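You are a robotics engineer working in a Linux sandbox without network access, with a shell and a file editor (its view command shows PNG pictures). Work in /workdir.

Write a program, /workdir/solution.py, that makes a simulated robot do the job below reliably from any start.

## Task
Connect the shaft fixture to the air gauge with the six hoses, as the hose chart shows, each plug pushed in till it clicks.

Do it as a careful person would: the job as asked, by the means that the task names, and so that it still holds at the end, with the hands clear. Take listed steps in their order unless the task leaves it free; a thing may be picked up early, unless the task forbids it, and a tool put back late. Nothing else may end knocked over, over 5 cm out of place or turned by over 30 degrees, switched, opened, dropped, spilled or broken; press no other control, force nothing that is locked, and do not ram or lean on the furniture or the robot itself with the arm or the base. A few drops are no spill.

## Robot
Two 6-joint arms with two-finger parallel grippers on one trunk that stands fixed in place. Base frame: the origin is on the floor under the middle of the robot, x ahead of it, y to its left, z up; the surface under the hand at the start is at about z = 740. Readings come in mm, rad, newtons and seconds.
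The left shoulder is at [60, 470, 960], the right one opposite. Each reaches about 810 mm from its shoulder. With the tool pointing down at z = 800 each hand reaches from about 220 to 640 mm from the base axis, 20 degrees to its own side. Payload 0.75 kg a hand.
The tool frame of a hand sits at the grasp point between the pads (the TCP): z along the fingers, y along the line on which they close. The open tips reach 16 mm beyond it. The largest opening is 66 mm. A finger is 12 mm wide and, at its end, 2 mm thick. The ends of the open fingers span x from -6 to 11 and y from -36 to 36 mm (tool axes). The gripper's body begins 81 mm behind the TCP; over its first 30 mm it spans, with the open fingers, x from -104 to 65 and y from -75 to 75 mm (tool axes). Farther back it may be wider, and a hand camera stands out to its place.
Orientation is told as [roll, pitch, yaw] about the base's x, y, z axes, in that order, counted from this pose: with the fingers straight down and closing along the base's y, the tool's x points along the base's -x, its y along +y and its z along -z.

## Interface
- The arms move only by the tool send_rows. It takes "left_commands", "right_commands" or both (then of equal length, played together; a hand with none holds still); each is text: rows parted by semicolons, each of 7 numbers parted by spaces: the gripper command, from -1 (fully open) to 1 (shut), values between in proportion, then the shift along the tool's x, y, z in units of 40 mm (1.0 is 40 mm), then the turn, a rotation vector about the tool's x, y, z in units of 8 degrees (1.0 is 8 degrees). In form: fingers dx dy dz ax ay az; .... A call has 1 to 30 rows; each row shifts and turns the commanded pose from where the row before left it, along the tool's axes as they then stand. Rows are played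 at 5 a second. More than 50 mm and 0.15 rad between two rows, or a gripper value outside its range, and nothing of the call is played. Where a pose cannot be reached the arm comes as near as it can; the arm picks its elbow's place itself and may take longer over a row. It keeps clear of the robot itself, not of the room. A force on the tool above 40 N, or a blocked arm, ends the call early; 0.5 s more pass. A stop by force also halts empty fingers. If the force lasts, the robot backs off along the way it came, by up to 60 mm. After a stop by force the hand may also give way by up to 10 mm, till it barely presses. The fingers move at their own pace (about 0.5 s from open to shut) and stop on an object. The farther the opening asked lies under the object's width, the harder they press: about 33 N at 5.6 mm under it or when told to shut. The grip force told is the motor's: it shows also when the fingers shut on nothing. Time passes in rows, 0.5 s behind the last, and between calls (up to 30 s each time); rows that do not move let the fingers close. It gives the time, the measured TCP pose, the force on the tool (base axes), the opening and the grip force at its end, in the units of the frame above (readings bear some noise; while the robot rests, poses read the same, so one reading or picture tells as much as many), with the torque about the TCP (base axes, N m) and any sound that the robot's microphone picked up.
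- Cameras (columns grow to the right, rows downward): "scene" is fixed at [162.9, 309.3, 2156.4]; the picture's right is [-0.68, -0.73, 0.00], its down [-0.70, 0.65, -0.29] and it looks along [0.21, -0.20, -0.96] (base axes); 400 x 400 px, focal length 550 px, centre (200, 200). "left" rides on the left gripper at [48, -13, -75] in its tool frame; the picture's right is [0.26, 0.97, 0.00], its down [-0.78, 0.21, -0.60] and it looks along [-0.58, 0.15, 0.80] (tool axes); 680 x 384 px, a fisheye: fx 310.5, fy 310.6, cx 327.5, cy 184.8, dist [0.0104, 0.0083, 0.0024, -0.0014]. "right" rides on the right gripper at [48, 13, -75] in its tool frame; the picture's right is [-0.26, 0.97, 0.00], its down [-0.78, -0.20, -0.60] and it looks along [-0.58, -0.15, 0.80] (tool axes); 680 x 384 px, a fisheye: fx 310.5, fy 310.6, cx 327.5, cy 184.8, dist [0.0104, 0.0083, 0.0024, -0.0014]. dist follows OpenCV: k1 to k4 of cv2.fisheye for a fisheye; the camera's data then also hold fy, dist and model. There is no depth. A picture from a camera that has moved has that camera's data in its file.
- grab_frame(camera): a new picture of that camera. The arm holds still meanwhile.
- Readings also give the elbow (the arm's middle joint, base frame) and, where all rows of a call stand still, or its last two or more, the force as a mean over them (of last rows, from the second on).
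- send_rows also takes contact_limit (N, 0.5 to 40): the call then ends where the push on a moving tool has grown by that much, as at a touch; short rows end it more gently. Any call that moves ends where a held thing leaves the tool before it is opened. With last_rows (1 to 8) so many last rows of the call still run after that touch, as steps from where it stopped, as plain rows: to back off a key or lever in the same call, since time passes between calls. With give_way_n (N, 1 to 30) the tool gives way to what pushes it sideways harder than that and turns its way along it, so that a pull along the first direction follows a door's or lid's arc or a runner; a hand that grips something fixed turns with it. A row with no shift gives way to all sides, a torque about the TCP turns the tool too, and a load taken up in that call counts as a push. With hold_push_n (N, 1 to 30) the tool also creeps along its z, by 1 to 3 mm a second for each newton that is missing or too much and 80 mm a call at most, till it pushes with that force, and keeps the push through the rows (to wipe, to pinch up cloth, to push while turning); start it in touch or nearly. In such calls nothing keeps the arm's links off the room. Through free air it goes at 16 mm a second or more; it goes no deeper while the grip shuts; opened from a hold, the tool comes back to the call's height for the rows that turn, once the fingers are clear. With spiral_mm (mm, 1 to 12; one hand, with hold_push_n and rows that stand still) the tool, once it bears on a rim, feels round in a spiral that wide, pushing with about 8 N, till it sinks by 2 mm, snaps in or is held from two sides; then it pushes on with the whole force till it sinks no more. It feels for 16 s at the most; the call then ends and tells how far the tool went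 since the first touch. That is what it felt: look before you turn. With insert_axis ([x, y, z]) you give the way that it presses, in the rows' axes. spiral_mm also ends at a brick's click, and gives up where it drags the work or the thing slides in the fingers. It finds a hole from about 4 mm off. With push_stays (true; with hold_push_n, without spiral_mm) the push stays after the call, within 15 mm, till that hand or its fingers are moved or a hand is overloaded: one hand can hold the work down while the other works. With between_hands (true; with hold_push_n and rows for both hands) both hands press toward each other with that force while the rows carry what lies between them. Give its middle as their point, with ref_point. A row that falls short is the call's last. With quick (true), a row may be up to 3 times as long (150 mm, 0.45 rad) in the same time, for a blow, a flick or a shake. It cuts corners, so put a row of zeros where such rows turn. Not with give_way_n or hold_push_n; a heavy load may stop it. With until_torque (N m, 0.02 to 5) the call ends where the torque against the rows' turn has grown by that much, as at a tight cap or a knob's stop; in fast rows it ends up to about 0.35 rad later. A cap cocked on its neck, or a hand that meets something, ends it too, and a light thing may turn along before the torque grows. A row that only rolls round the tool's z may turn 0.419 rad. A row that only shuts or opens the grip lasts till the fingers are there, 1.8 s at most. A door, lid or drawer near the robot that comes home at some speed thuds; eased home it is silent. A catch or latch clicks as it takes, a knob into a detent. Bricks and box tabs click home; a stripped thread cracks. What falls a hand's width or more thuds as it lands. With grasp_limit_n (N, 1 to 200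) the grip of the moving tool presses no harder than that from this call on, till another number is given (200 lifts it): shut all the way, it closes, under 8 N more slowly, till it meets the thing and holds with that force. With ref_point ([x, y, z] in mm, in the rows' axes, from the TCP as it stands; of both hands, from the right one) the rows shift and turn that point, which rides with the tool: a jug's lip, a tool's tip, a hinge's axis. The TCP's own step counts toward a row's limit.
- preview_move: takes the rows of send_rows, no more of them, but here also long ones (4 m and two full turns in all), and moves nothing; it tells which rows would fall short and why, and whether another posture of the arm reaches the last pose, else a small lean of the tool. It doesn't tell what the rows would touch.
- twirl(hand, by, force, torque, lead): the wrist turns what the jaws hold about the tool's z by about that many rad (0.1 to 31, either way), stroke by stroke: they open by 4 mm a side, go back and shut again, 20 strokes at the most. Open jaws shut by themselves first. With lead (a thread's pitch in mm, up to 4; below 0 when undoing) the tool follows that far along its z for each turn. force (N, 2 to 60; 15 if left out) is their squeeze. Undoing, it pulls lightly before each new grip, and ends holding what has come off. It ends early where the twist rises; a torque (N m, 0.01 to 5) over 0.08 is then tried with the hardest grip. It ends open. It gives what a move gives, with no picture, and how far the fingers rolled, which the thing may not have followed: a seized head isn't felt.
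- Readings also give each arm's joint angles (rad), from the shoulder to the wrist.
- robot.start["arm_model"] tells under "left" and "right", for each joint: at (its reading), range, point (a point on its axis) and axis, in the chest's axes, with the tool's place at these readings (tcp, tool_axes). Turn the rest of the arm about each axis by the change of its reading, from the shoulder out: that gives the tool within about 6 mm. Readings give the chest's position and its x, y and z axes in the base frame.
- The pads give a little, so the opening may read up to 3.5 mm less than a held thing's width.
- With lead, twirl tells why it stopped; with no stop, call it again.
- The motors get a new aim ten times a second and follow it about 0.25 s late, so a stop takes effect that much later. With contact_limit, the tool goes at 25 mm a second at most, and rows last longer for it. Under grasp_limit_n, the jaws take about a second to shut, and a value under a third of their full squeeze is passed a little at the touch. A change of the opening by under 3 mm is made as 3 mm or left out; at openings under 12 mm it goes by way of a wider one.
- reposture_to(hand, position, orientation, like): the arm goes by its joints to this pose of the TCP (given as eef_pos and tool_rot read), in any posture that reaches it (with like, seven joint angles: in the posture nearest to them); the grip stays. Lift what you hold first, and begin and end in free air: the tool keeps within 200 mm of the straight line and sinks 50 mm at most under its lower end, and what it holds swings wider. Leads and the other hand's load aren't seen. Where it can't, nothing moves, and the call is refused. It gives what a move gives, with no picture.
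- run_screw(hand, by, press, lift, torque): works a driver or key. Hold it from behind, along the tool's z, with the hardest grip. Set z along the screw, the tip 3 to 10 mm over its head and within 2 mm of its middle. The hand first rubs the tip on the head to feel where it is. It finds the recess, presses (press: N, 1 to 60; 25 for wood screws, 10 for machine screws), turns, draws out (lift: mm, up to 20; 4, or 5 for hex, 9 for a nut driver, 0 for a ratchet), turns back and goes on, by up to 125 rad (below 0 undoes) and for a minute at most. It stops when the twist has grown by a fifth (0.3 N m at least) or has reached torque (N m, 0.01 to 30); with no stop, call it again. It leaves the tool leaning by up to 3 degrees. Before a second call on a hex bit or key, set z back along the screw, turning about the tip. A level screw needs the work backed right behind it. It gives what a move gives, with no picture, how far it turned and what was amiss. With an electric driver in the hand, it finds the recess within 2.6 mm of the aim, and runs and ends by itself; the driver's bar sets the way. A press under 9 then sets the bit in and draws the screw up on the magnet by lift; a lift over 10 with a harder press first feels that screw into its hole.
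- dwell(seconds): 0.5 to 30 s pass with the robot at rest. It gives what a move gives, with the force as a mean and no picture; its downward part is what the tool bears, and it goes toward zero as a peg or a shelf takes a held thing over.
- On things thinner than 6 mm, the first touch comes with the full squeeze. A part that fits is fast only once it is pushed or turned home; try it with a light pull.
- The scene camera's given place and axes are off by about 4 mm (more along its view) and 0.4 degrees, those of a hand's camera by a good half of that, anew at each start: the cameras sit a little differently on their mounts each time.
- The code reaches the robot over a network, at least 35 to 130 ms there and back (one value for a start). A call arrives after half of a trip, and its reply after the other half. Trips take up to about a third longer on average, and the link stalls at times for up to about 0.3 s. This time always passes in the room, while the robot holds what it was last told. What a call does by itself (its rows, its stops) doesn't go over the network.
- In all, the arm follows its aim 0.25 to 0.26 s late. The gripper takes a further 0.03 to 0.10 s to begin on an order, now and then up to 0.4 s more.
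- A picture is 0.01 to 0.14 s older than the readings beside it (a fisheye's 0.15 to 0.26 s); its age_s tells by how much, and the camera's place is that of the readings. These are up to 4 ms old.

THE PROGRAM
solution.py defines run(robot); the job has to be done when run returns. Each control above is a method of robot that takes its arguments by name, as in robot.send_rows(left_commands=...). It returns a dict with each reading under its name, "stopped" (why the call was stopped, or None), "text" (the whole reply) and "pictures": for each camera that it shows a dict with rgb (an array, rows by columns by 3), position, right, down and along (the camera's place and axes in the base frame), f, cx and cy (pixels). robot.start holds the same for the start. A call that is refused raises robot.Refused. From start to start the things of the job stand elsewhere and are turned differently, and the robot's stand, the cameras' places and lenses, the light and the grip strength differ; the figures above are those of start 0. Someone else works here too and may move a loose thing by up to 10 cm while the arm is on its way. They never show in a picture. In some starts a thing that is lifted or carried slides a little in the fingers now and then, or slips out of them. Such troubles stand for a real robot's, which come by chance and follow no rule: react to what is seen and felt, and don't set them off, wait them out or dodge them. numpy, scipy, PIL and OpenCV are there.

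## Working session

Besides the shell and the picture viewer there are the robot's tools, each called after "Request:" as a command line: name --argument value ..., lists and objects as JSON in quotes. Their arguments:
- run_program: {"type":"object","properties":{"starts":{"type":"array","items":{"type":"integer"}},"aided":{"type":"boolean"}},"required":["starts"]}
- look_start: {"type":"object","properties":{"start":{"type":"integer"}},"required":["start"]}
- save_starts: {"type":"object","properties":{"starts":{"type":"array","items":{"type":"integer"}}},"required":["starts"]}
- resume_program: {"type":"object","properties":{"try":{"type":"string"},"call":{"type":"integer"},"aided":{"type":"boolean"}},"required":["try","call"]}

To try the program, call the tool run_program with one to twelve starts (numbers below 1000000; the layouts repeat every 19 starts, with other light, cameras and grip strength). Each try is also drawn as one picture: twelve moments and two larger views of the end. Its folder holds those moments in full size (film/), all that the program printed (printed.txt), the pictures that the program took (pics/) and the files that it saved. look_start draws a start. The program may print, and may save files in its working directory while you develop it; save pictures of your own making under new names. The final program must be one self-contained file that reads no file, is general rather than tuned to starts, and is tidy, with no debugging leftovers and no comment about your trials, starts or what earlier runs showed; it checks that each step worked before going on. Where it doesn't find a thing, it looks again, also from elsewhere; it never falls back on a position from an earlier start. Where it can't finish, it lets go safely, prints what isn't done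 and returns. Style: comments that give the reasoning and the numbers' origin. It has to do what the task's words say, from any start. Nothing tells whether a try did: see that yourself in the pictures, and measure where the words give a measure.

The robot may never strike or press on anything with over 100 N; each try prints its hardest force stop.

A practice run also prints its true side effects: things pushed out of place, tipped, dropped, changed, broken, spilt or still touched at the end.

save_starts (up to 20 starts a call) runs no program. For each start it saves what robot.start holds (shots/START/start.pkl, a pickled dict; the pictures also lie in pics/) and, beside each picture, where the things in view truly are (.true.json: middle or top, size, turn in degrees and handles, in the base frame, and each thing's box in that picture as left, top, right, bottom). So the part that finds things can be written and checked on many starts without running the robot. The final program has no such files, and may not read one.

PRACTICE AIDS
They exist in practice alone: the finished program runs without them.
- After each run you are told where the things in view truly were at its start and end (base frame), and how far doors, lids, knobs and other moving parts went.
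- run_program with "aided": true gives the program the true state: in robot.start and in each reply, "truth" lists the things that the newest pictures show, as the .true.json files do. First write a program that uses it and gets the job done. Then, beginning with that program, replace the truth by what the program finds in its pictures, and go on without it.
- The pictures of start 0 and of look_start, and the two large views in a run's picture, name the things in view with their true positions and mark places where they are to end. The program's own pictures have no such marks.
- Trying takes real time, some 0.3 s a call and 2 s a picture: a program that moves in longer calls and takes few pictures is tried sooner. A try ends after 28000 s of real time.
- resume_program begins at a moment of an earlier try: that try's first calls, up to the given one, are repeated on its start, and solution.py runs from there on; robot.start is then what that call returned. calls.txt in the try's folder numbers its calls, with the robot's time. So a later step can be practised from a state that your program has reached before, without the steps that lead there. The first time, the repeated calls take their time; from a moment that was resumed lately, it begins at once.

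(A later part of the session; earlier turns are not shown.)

View /workdir/v/a.png

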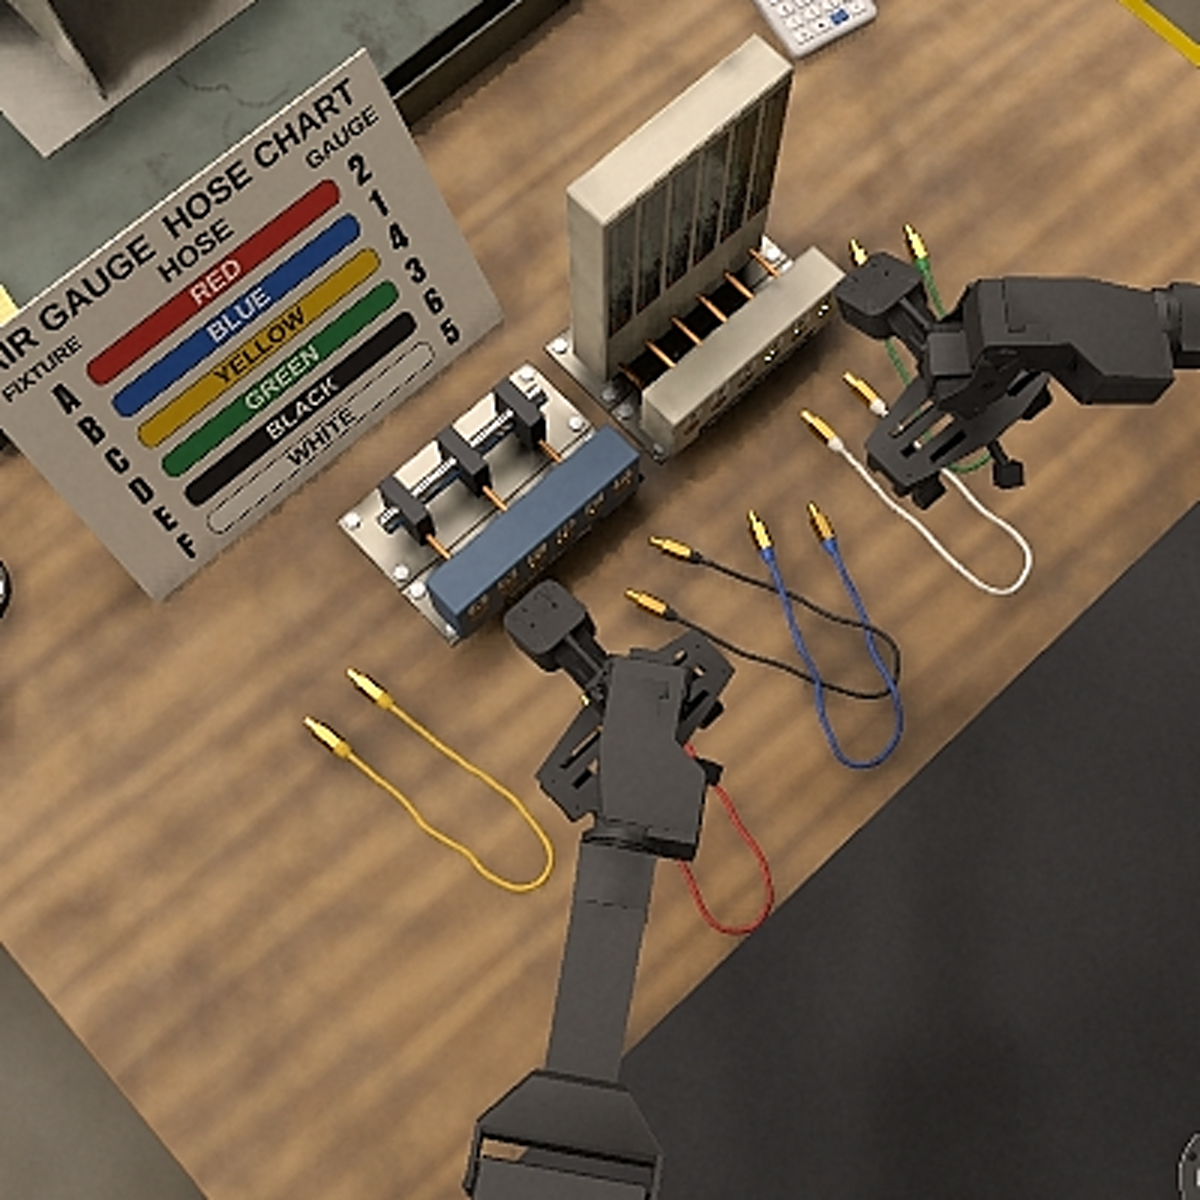

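View /workdir/v/b.png

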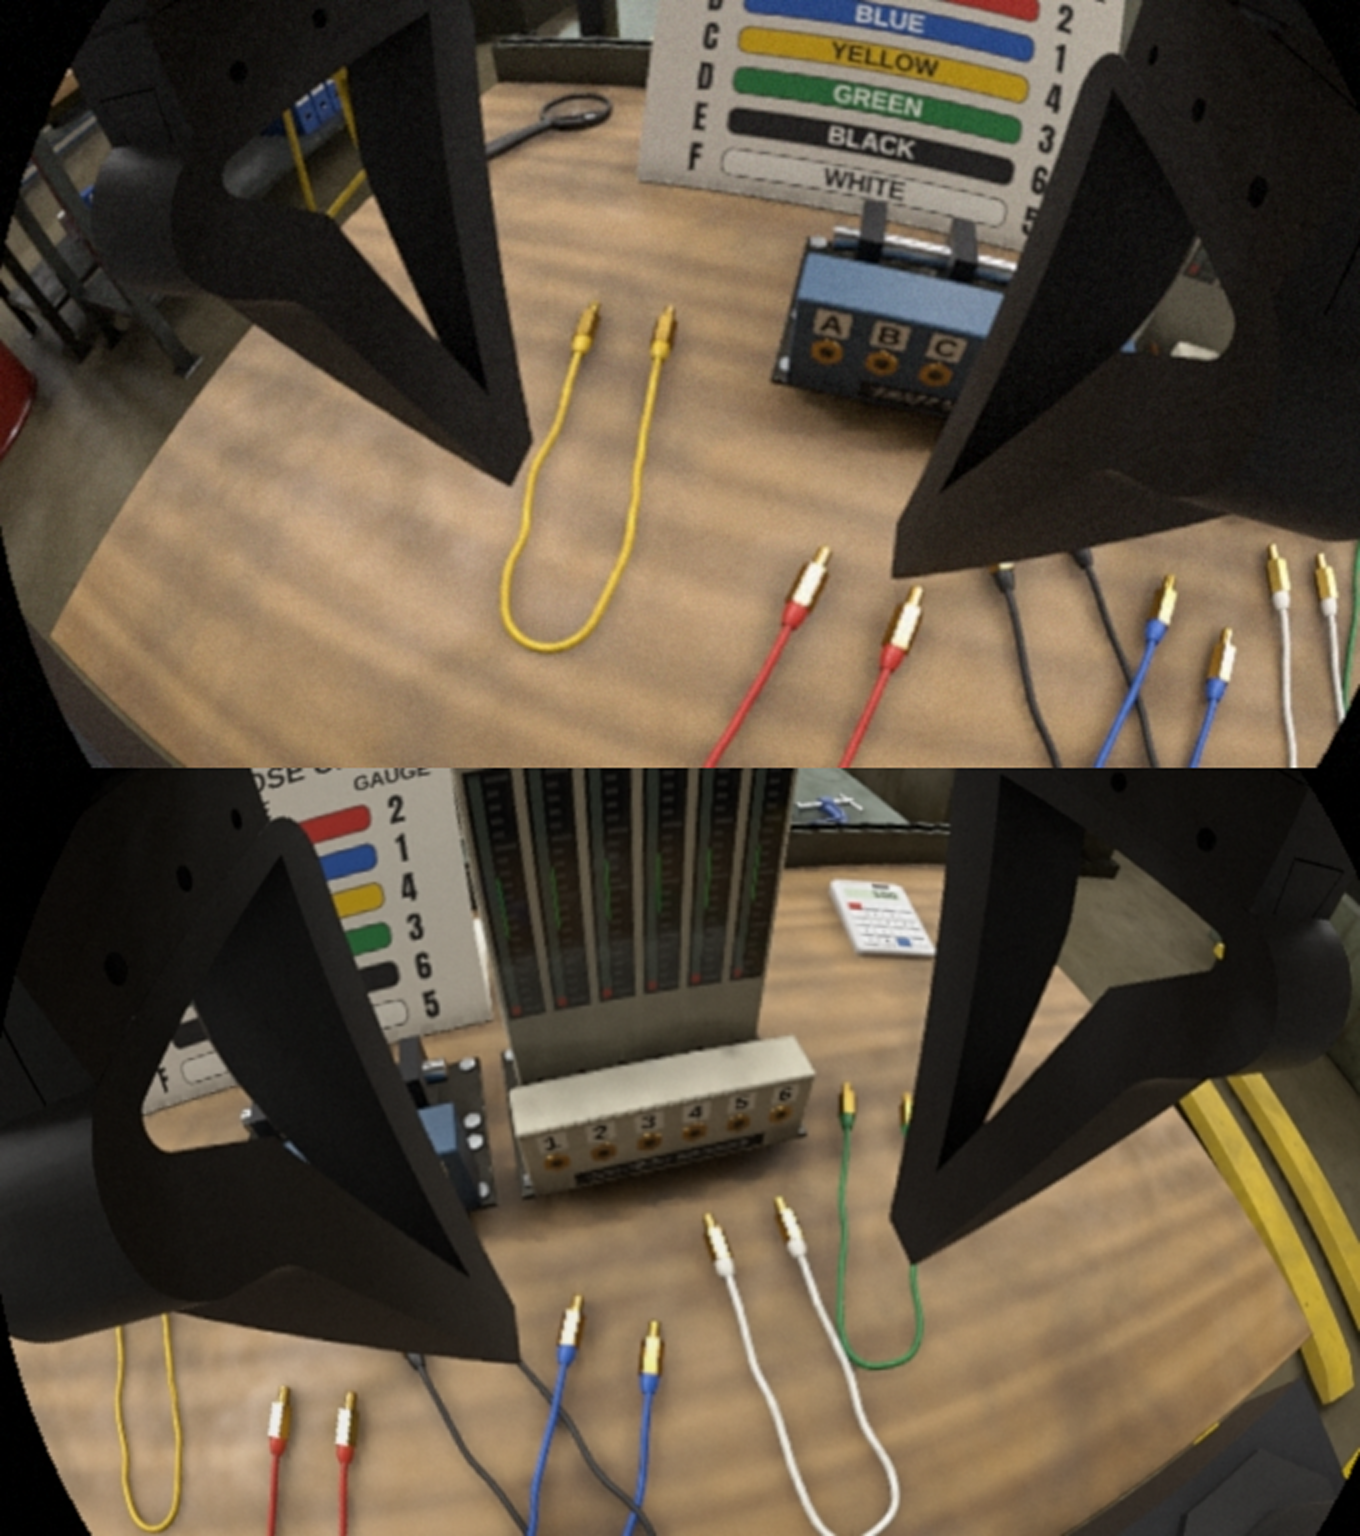

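View /workdir/v/sc0.png

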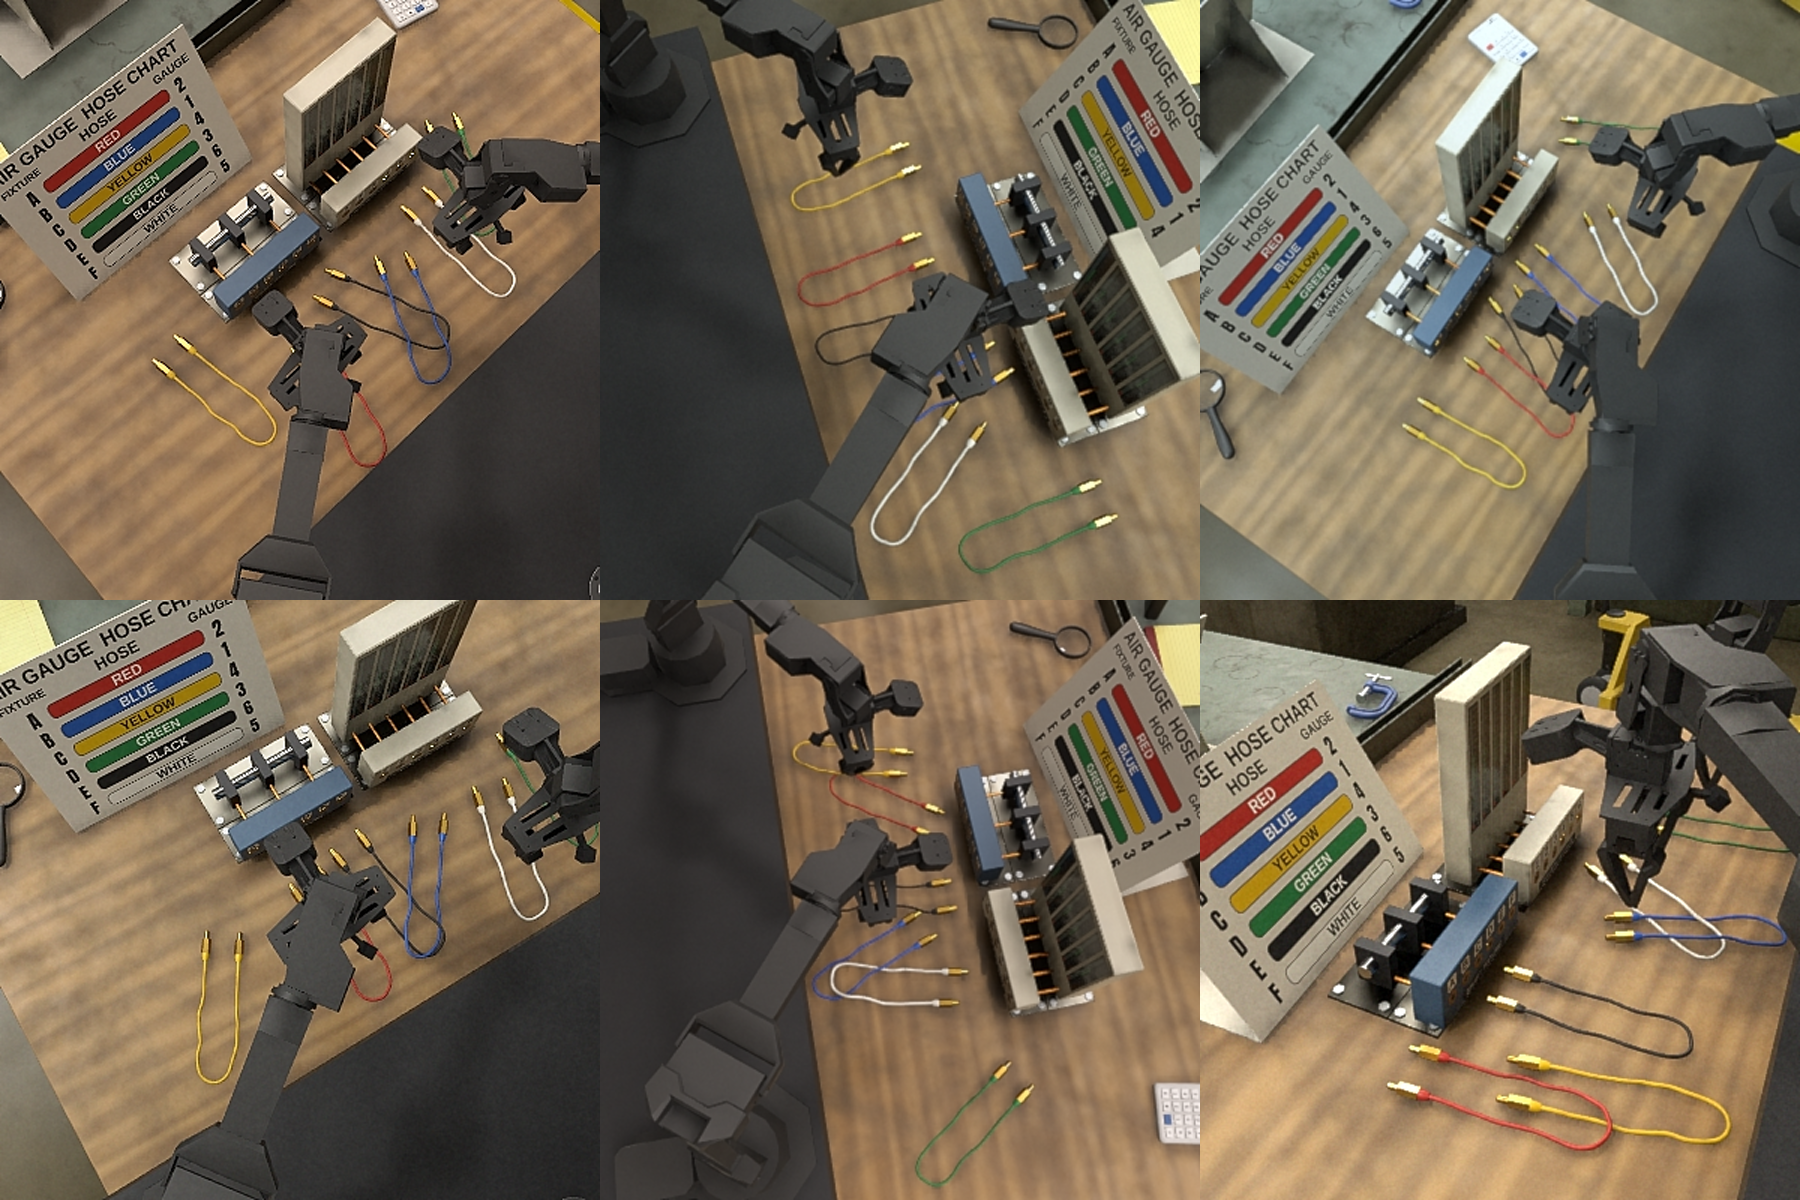

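View /workdir/v/sc6.png

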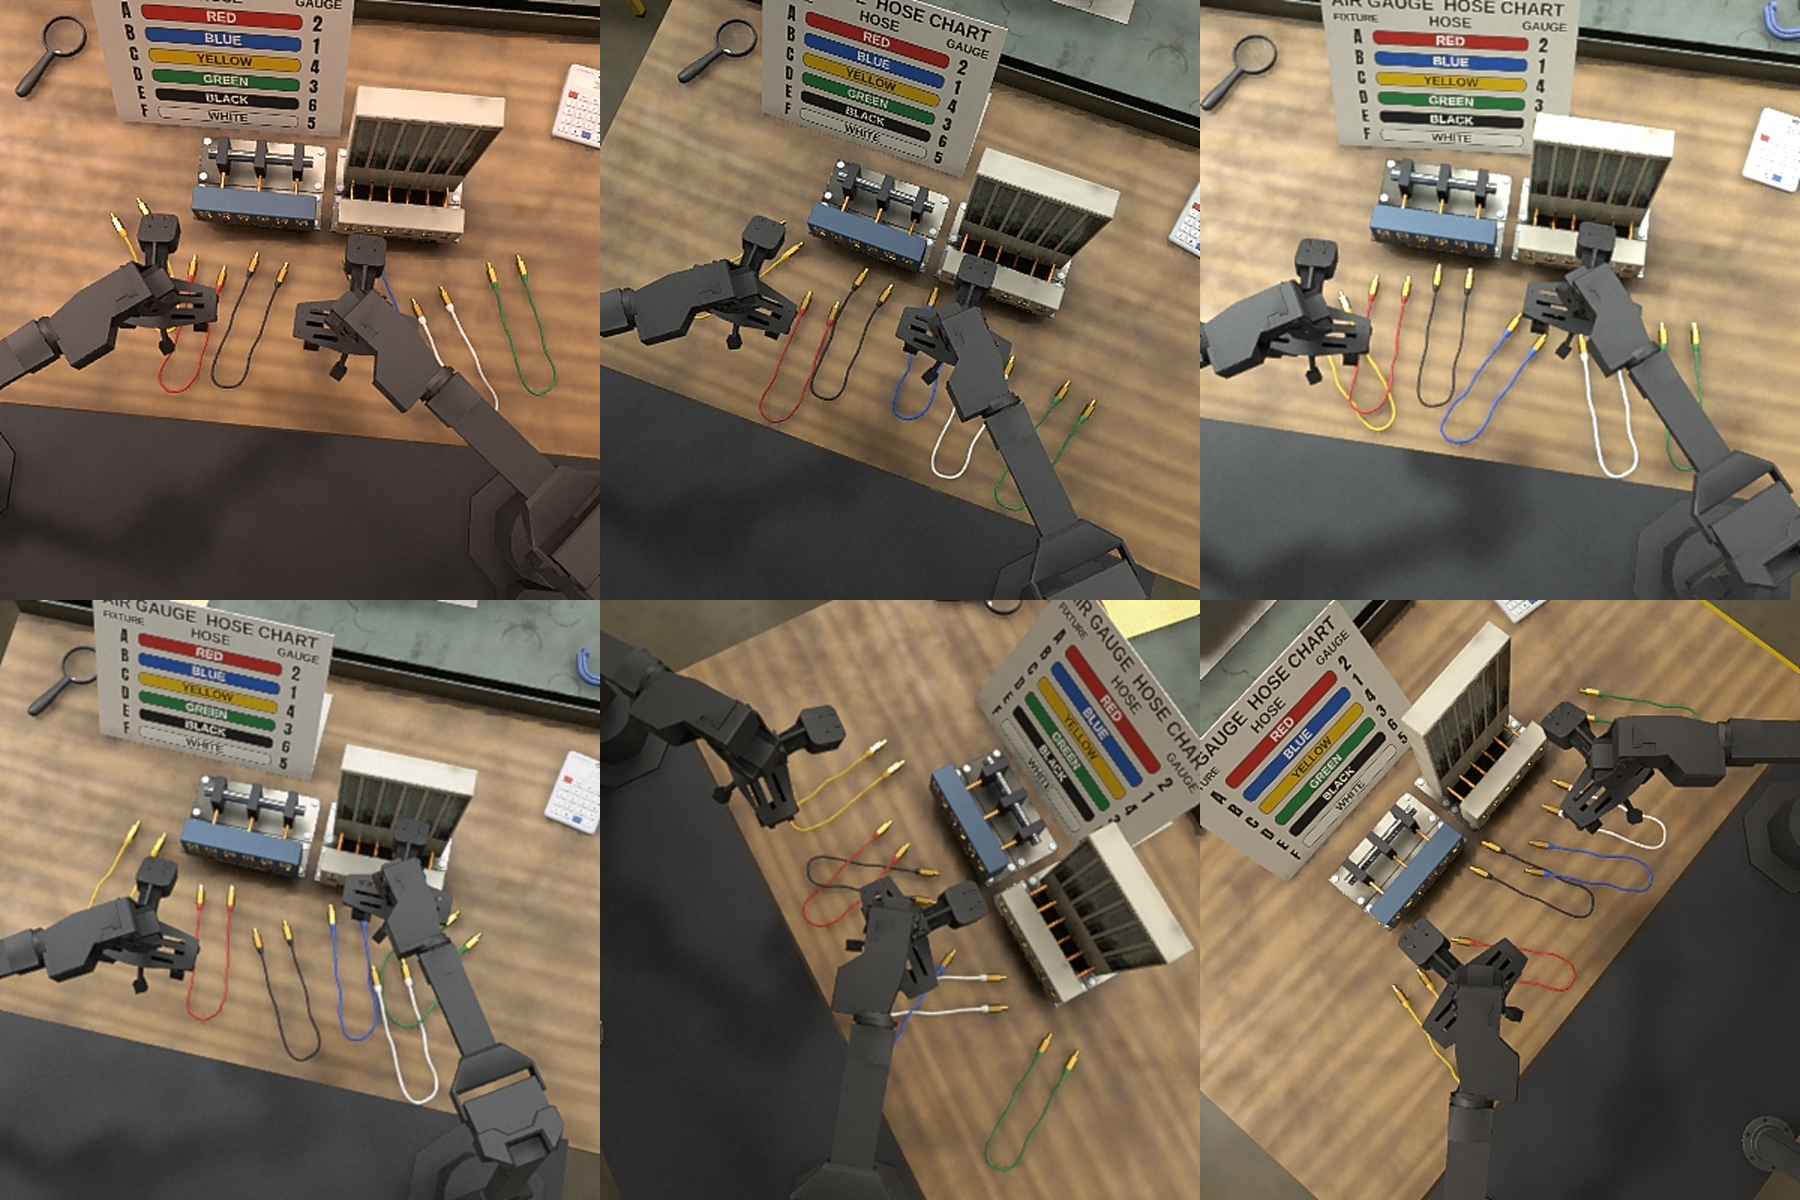

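View /workdir/v/sc12.png

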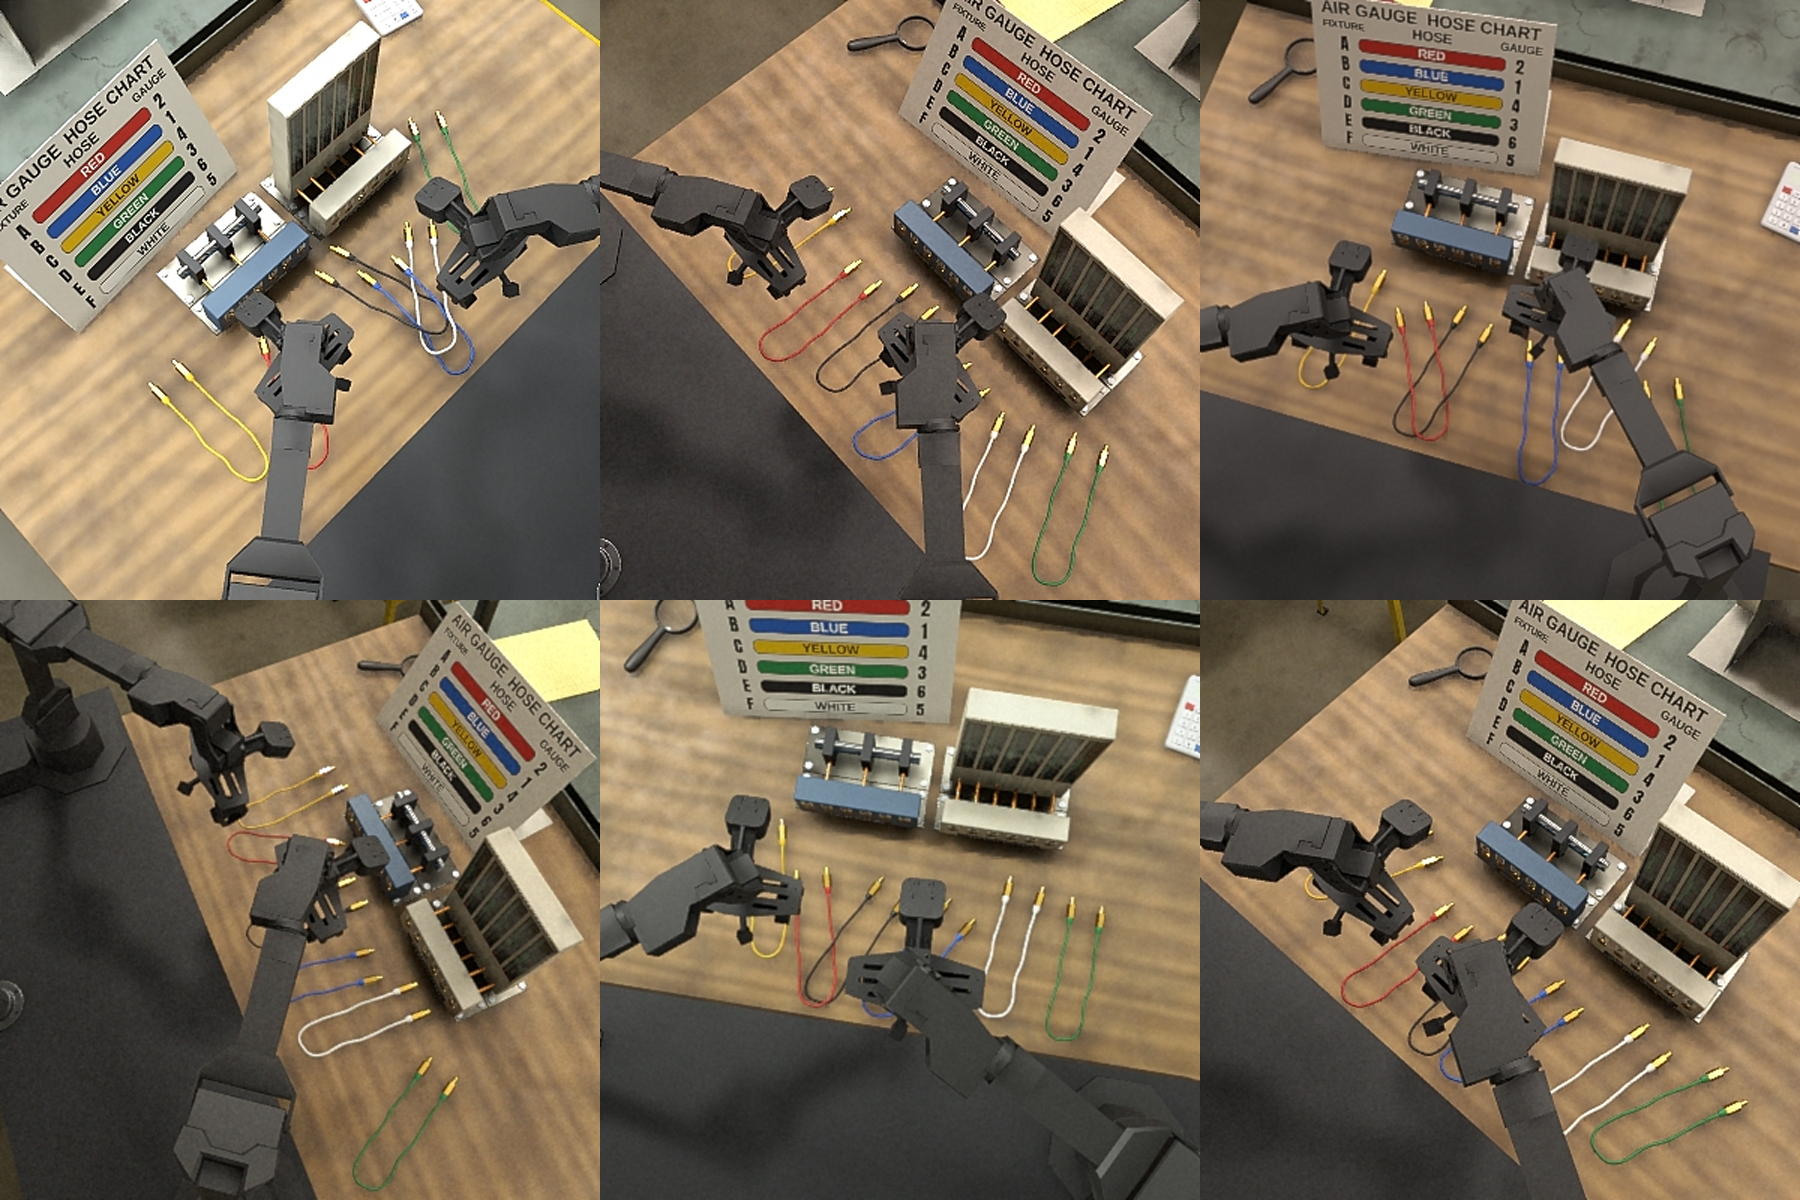

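```bash
cd /workdir; python3 -c "
import pickle, json, numpy as np
for i in range(19):
    d=pickle.load(open(f'shots/{i}/start.pkl','rb'))
    print(i, d['left_eef_pos'], d['right_eef_pos'], d['chest position'], d['pictures']['scene']['position'], d['pictures']['scene']['f'], d['pictures']['left']['f'],d['pictures']['left']['cx'],d['pictures']['left']['cy'], d['arm_model']['left']['point'][1])
    s={}
    for c in ['scene','left','right']:
        for t in json.load(open(f'shots/{i}/pics/000_{c}.true.json'))['things']:
            s[(t['name'],tuple(t['centre']))]=t
    print('    ',' '.join(f'{k[0].split()[0]}{tuple(int(x) for x in k[1])}' for k in sorted(s) if 'plug' in k[0]), set(k[0] for k in s if 'hose' not in k[0]))
"
```

```text
0 [326.4, 136.6, 984.1] [314.2, -162.4, 1068.8] [-0.1, 0.1, 960.2] [ 162.9  309.3 2156.4] 549.5 310.5 327.5 184.8 [60.0, 470.0, 0.0]
     black(446, -9, 747) black(469, -61, 747) blue(393, -174, 747) blue(425, -127, 747) green(533, -442, 747) green(557, -391, 747) red(389, 42, 747) red(402, 96, 747) yellow(551, 281, 747) yellow(559, 225, 747) set()
1 [327.4, 134.2, 1026.8] [366.0, -201.3, 1012.9] [0.1, -0.0, 959.9] [ 249.3 -383.9 1812.4] 429.5 310.5 327.5 184.8 [60.0, 470.0, 0.0]
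     black(432, -110, 747) black(438, -55, 747) blue(478, -152, 747) blue(491, -207, 747) green(554, -417, 747) green(556, -473, 747) red(428, 87, 747) red(433, 31, 747) yellow(469, 276, 747) yellow(475, 220, 747) set()
2 [278.5, 81.2, 1067.1] [303.9, -180.3, 1074.6] [-0.0, -0.1, 959.9] [ 303.7  264.4 1861.2] 379.8 310.5 327.5 184.8 [60.0, 470.0, 0.0]
     black(459, -63, 747) black(484, -13, 747) blue(466, -169, 747) blue(480, -115, 747) green(554, -428, 747) green(578, -478, 747) red(447, 53, 747) red(459, 111, 747) yellow(486, 279, 747) yellow(489, 223, 747) set()
3 [339.3, 96.0, 1029.7] [301.8, -185.4, 1072.2] [-0.0, 0.1, 960.0] [ 271.   174.3 1863.7] 438.8 310.5 327.5 184.8 [60.0, 470.0, 0.0]
     black(453, -7, 747) black(461, -62, 747) blue(411, -194, 747) blue(435, -146, 747) green(481, -426, 747) green(481, -370, 747) red(436, 86, 747) red(439, 30, 747) yellow(413, 217, 747) yellow(443, 264, 747) set()
4 [334.2, 113.0, 983.4] [327.3, -132.5, 984.3] [0.1, 0.0, 960.0] [ 320.2 -394.9 1825.7] 385.5 310.5 327.5 184.8 [60.0, 470.0, 0.0]
     black(459, -121, 747) black(460, -65, 747) blue(390, -125, 747) blue(411, -175, 747) green(496, -436, 747) green(526, -483, 747) red(453, 46, 747) red(482, 94, 747) yellow(422, 187, 747) yellow(445, 235, 747) set()
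5 [340.4, 96.3, 1024.5] [320.1, -148.5, 1016.1] [-0.1, 0.1, 960.0] [ 228.5  635.2 1431.9] 490.7 310.5 327.5 184.8 [60.0, 470.0, 0.0]
     black(486, 66, 747) black(489, 10, 747) blue(392, -115, 747) blue(407, -154, 747) green(426, -386, 747) green(436, -441, 747) red(531, 228, 747) red(536, 173, 747) yellow(414, 191, 747) yellow(426, 136, 747) set()
6 [336.1, 107.6, 983.3] [323.4, -140.9, 1013.6] [0.1, -0.1, 959.9] [ 252.   -85.8 1867.5] 412.3 310.5 327.5 184.8 [60.0, 470.0, 0.0]
     black(448, -29, 747) black(462, 25, 747) blue(464, -150, 747) blue(489, -201, 747) green(482, -409, 747) green(501, -462, 747) red(431, 80, 747) red(445, 135, 747) yellow(514, 282, 747) yellow(548, 237, 747) set()
7 [333.3, 118.3, 983.8] [379.1, -171.4, 983.4] [-0.0, -0.0, 960.0] [ 251.9 -141.  1895.3] 417.0 310.5 327.5 184.8 [60.0, 470.0, 0.0]
     black(473, -36, 747) black(486, 18, 747) blue(495, -178, 747) blue(496, -122, 747) green(396, -454, 747) green(413, -400, 747) red(408, 42, 747) red(409, 98, 747) yellow(496, 158, 747) yellow(524, 206, 747) set()
8 [268.9, 107.9, 1064.2] [354.9, -219.7, 1033.2] [0.1, 0.1, 960.0] [  78.  -154.1 2148.8] 549.5 310.5 327.5 184.8 [60.0, 470.0, 0.0]
     black(485, 14, 747) black(487, -42, 747) blue(393, -180, 747) blue(420, -130, 747) green(437, -391, 747) green(446, -447, 747) red(451, 122, 747) red(457, 65, 747) yellow(375, 207, 747) yellow(416, 167, 747) set()
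9 [279.5, 76.9, 1048.1] [422.0, -248.8, 1008.6] [-0.0, 0.1, 959.9] [  83.1 -169.1 2215.9] 549.5 310.5 327.5 184.8 [60.0, 470.0, 0.0]
     black(404, -35, 747) black(430, -85, 747) blue(476, -157, 747) blue(493, -210, 747) green(486, -414, 747) green(518, -368, 747) red(460, 86, 747) red(469, 31, 747) yellow(542, 187, 747) yellow(556, 241, 747) set()
10 [261.1, 126.8, 1076.6] [323.0, -143.3, 1030.7] [0.0, -0.0, 960.0] [ 280.  -216.9 1839.3] 390.4 310.5 327.5 184.8 [60.0, 470.0, 0.0]
     black(418, -56, 747) black(451, -12, 747) blue(375, -120, 747) blue(405, -176, 747) green(485, -393, 747) green(513, -441, 747) red(417, 103, 747) red(426, 46, 747) yellow(484, 258, 747) yellow(494, 203, 747) set()
11 [332.8, 119.3, 1040.9] [361.2, -209.4, 1049.7] [-0.1, -0.1, 960.0] [ 318.3   69.  1831.2] 374.1 310.5 327.5 184.8 [60.0, 470.0, 0.0]
     black(476, -57, 747) black(490, -112, 747) blue(393, -127, 747) blue(421, -176, 747) green(515, -440, 747) green(543, -489, 747) red(389, 117, 747) red(417, 68, 747) yellow(428, 169, 747) yellow(441, 223, 747) set()
12 [329.8, 127.6, 983.8] [261.5, -124.4, 1068.6] [-0.1, -0.0, 960.0] [ 142.5  315.1 2130.9] 549.5 310.5 327.5 184.8 [60.0, 470.0, 0.0]
     black(478, -65, 747) black(493, -120, 747) blue(401, -178, 748) blue(424, -117, 747) green(549, -445, 747) green(575, -396, 747) red(439, 52, 747) red(466, 101, 747) yellow(533, 286, 747) yellow(534, 230, 747) set()
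13 [268.5, 109.9, 1062.8] [306.8, -175.7, 1074.4] [-0.0, -0.1, 959.9] [  90.9 -356.  2154. ] 549.5 310.5 327.5 184.8 [60.0, 470.0, 0.0]
     black(469, -29, 747) black(470, 27, 747) blue(428, -197, 747) blue(439, -142, 747) green(485, -366, 747) green(509, -416, 747) red(426, 77, 747) red(427, 133, 747) yellow(483, 227, 747) yellow(488, 283, 747) set()
14 [275.0, 89.6, 1051.8] [370.7, -191.0, 1009.7] [0.1, 0.2, 960.2] [  39.4 -210.1 2174.6] 549.5 310.5 327.5 184.8 [60.0, 470.0, 0.0]
     black(415, -72, 747) black(436, -17, 747) blue(403, -158, 747) blue(416, -213, 747) green(389, -373, 747) green(409, -426, 747) red(401, 83, 747) red(427, 38, 747) yellow(461, 142, 747) yellow(469, 197, 747) set()
15 [275.9, 86.5, 1050.5] [328.8, -128.8, 1026.2] [-0.2, -0.1, 960.0] [ 195.3 -393.3 1834.5] 384.9 310.5 327.5 184.8 [60.0, 470.0, 0.0]
     black(470, -59, 747) black(470, -3, 747) blue(426, -207, 747) blue(437, -152, 747) green(442, -393, 747) green(468, -443, 747) red(458, 44, 747) red(489, 91, 747) yellow(547, 260, 747) yellow(552, 204, 747) set()
16 [334.4, 113.2, 1014.5] [265.3, -114.2, 1081.8] [0.1, 0.1, 960.1] [ 280.1  -92.7 1859.9] 413.0 310.5 327.5 184.8 [60.0, 470.0, 0.0]
     black(391, -71, 747) black(415, -22, 747) blue(367, -195, 747) blue(397, -147, 747) green(422, -430, 747) green(431, -376, 747) red(401, 119, 747) red(416, 66, 747) yellow(480, 216, 747) yellow(490, 161, 747) set()
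17 [277.3, 82.6, 1055.5] [261.2, -123.8, 1071.5] [-0.1, -0.2, 959.9] [ 129.5 -262.5 1853. ] 449.4 310.5 327.5 184.8 [60.0, 470.0, 0.0]
     black(430, -58, 747) black(433, -2, 747) blue(412, -178, 747) blue(430, -125, 747) green(461, -461, 747) green(487, -411, 747) red(403, 56, 747) red(413, 111, 747) yellow(472, 193, 747) yellow(499, 242, 747) set()
18 [337.4, 106.5, 1041.3] [328.3, -129.5, 1047.0] [0.0, 0.1, 960.0] [ 279.1  -77.6 1910.3] 415.1 310.5 327.5 184.8 [60.0, 470.0, 0.0]
     black(431, -21, 747) black(463, 25, 747) blue(392, -173, 747) blue(419, -124, 747) green(390, -366, 747) green(414, -416, 747) red(391, 79, 747) red(416, 129, 747) yellow(500, 285, 747) yellow(508, 229, 747) set()
```

```bash
cd /workdir; cat > solution.py <<'EOF'
import numpy as np, time, os, sys, pickle
from scipy.spatial.transform import Rotation as Rot
R0=np.diag([-1.,1,-1])
def rot_of(rpy): return Rot.from_euler('xyz',rpy).as_matrix()@R0
def rpy_of(R): return Rot.from_matrix(R@R0).as_euler('xyz')
def run(robot):
    print(os.getcwd(), os.listdir('.'), os.path.exists('/workdir/shots'), sys.version)
    print([a for a in dir(robot) if not a.startswith('_')])
    s=robot.start
    st={h:[np.array(s[h+'_eef_pos']),rot_of(s[h+'_tool_rot'])] for h in ('left','right')}
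    log=[]
    def move(h,p,R,g=-1,hold=2,**kw):
        p0,Ra=st[h]; p=np.array(p,float)
        rv=Rot.from_matrix(Ra.T@R).as_rotvec()
        n=int(max(1,np.ceil(np.linalg.norm(p-p0)/30),np.ceil(np.linalg.norm(rv)/0.12)))
        rows=[]
        for i in range(n):
            Ri=Ra@Rot.from_rotvec(rv*i/n).as_matrix()
            d=Ri.T@(p-p0)/n/40
            rows.append(' '.join(f'{x:.5f}' for x in [g,*d,*(np.degrees(rv)/n/8)]))
        rows+= [f'{g} 0 0 0 0 0 0']*hold
        t=time.time()
        r=robot.send_rows(**{h+'_commands':';'.join(rows)},**kw)
        st[h]=[p,R]
        print('MOVE',h,p,np.round(rpy_of(R),3),'rows',len(rows),'real',round(time.time()-t,2),'clock',r['clock'],'err',np.round(np.array(r[h+'_eef_pos'])-p,1),np.round(np.degrees(Rot.from_matrix(rot_of(r[h+'_tool_rot'])@R.T).as_rotvec()),2),r[h+'_force'],r['stopped'],list(r['pictures']))
        log.append({k:v for k,v in r.items() if k!='pictures'})
        return r
    def look(h):
        t=time.time(); r=robot.grab_frame(camera=h); print('look',round(time.time()-t,2),list(r.keys()) if len(log)<2 else '', r.get('clock')); return r
    r=move('right',[300,-330,1000],rot_of([0,0,0])); print(r['text'])
    r=look('right'); print(r['text'])
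    move('left',[330,100,920],rot_of([0,-0.3,0])); look('left')
    move('left',[400,60,860],rot_of([0,-0.5,0])); look('left')
    move('left',[450,60,820],rot_of([0,-0.5,0])); look('left')
    for i in range(4): move('left',st['left'][0]+[0,1,0],st['left'][1])
    for i in range(6): move('left',st['left'][0]+[0,-1,0],st['left'][1])
    for i in range(4): move('left',st['left'][0]+[0,0,1],st['left'][1])
    for i in range(6): move('left',st['left'][0]+[0,0,-1],st['left'][1])
    move('left',st['left'][0],st['left'][1],g=0.5,hold=4); look('left')
    move('left',[380,90,830],rot_of([0,-0.4,0]),g=-0.3); look('left')
    move('left',[385,95,790],rot_of([0,-0.4,0]),g=-0.3); look('left')
    move('left',[300,300,950],rot_of([0,0,0]))
    move('right',[400,-240,860],rot_of([0,-0.5,0])); look('right')
    move('right',[450,-240,820],rot_of([0,-0.5,0])); look('right')
    r=robot.preview_move(right_commands='-1 0 10 0 0 0 0'); print(r)
    r=robot.dwell(seconds=1); print(r['text'])
    look('scene')
    pickle.dump(log,open('log.pkl','wb'))
EOF
```

```text
(no output)
```

Request:
run_program --starts '[0]' --aided true

```text
start 0: the program ran to its end; ended at 45 s after 42 calls; force stops 0; side effects: none; picture: runs/002_start0/film.png
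truly, at the start (base frame, mm): red air hose middle [270.0, 98.0, 743.0]; red hose plug middle [402.0, 96.0, 747.0], turned 176.0 degrees; red hose plug middle [389.0, 42.0, 747.0], turned 162.0 degrees; blue air hose middle [292.0, -97.0, 747.0]; blue hose plug middle [425.0, -127.0, 747.0], turned -23.0 degrees; blue hose plug middle [393.0, -174.0, 747.0], turned 98.0 degrees; yellow air hose middle [427.0, 235.0, 743.0]; yellow hose plug middle [551.0, 281.0, 747.0], turned -171.0 degrees; yellow hose plug middle [559.0, 225.0, 747.0], turned -172.0 degrees; green air hose middle [428.0, -361.0, 743.0]; green hose plug middle [557.0, -391.0, 747.0], turned 159.0 degrees; green hose plug middle [533.0, -442.0, 747.0], turned 145.0 degrees; black air hose middle [338.0, -85.0, 744.0]; black hose plug middle [446.0, -9.0, 747.0], turned 123.0 degrees; black hose plug middle [469.0, -61.0, 747.0], turned 134.0 degrees; white air hose middle [331.0, -269.0, 743.0]
truly, at the end (base frame, mm): red air hose middle [270.0, 98.0, 743.0]; red hose plug middle [402.0, 96.0, 747.0], turned 176.0 degrees; red hose plug middle [389.0, 42.0, 747.0], turned 162.0 degrees; blue air hose middle [292.0, -97.0, 747.0]; blue hose plug middle [425.0, -127.0, 747.0], turned -23.0 degrees; blue hose plug middle [393.0, -174.0, 747.0], turned 98.0 degrees; yellow air hose middle [427.0, 235.0, 743.0]; yellow hose plug middle [551.0, 281.0, 747.0], turned -171.0 degrees; yellow hose plug middle [559.0, 225.0, 747.0], turned -172.0 degrees; green air hose middle [428.0, -361.0, 743.0]; green hose plug middle [557.0, -391.0, 747.0], turned 159.0 degrees; green hose plug middle [533.0, -442.0, 747.0], turned 145.0 degrees; black air hose middle [338.0, -85.0, 744.0]; black hose plug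 middle [446.0, -9.0, 747.0], turned 123.0 degrees; black hose plug middle [469.0, -61.0, 747.0], turned 134.0 degrees; white air hose middle [331.0, -269.0, 743.0]
 [14.0, 16.0, 50.0], 'yaw': 98.0, 'tilt': 90, 'foot_top_z': [740.0, 754.0]}, {'name': 'yellow air hose', 'centre': [427.0, 235.0, 743.0], 'corners': [[343.0, 206.0, 742.0], [536.0, 222.0, 747.0], [528.0, 277.0, 747.0], [335.0, 240.0, 742.0]], 'top_z': 747.0}, {'name': 'yellow hose plug', 'centre': [551.0, 281.0, 747.0], 'size': [14.0, 16.0, 50.0], 'yaw': -171.0, 'tilt': 90, 'foot_top_z': [740.0, 754.0]}, {'name': 'yellow hose plug', 'centre': [559.0, 225.0, 747.0], 'size': [14.0, 16.0, 50.0], 'yaw': -172.0, 'tilt': 90, 'foot_top_z': [740.0, 754.0]}, {'name': 'green air hose', 'centre': [428.0, -361.0, 743.0], 'corners': [[512.0, -432.0, 747.0], [536.0, -381.0, 747.0], [354.0, -305.0, 742.0], [339.0, -345.0, 742.0]], 'top_z': 747.0}, {'name': 'green hose plug', 'centre': [557.0, -391.0, 747.0], 'size': [14.0, 16.0, 50.0], 'yaw': 159.0, 'tilt': 90, 'foot_top_z': [740.0, 754.0]}, {'name': 'green hose plug', 'centre': [533.0, -442.0, 747.0], 'size': [14.0, 16.0, 50.0], 'yaw': 145.0, 'tilt': 90, 'foot_top_z': [740.0, 754.0]}, {'name': 'black air hose', 'centre': [338.0, -85.0, 744.0], 'corners': [[268.0, -141.0, 747.0], [448.0, -71.0, 747.0], [424.0, -17.0, 747.0], [247.0, -104.0, 743.0]], 'top_z': 748.0}, {'name': 'black hose plug', 'centre': [446.0, -9.0, 747.0], 'size': [14.0, 16.0, 50.0], 'yaw': 123.0, 'tilt': 90, 'foot_top_z': [740.0, 754.0]}, {'name': 'black hose plug', 'centre': [469.0, -61.0, 747.0], 'size': [14.0, 16.0, 50.0], 'yaw': 134.0, 'tilt': 90, 'foot_top_z': [740.0, 754.0]}, {'name': 'white air hose', 'centre': [331.0, -269.0, 743.0], 'corners': [[244.0, -292.0, 742.0], [437.0, -297.0, 747.0], [438.0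, -241.0, 747.0], [240.0, -249.0, 742.0]], 'top_z': 747.0}], 'pictures': {}}
clock: 45.0
left_eef_pos: [300.0, 298.4, 948.7]
left_tool_rot: [-0.003, -0.002, 0.004]
left_force: [3.7, -3.3, -0.2]
left_mean force: [3.86, -3.64, -0.47]
left_wrist_torque: [0.02, -0.06, 0.04]
left_width: 65.8
left_gripper_force: 0.0
left_joint angles: [0.62, -0.136, 0.0, 2.108, 0.002, 1.168, 0.621]
left_elbow: [75.1, 458.9, 1264.9]
right_eef_pos: [446.1, -237.8, 821.8]
right_tool_rot: [0.009, -0.494, -0.004]
right_force: [-5.0, -2.7, 1.9]
right_mean force: [-5.09, -2.74, 1.71]
right_wrist_torque: [0.0, 0.04, -0.14]
right_width: 66.1
right_gripper_force: 0.0
right_joint angles: [0.67, 0.38, 0.0, 2.009, -0.721, 0.45, 1.279]
right_elbow: [191.0, -367.2, 1217.0]
chest position: [-0.1, 0.1, 960.2]
chest axes: [[1.0, 0.0, 0.0], [0.0, 1.0, 0.0], [0.0, 0.0, 1.0]]
look 0.39  None
```

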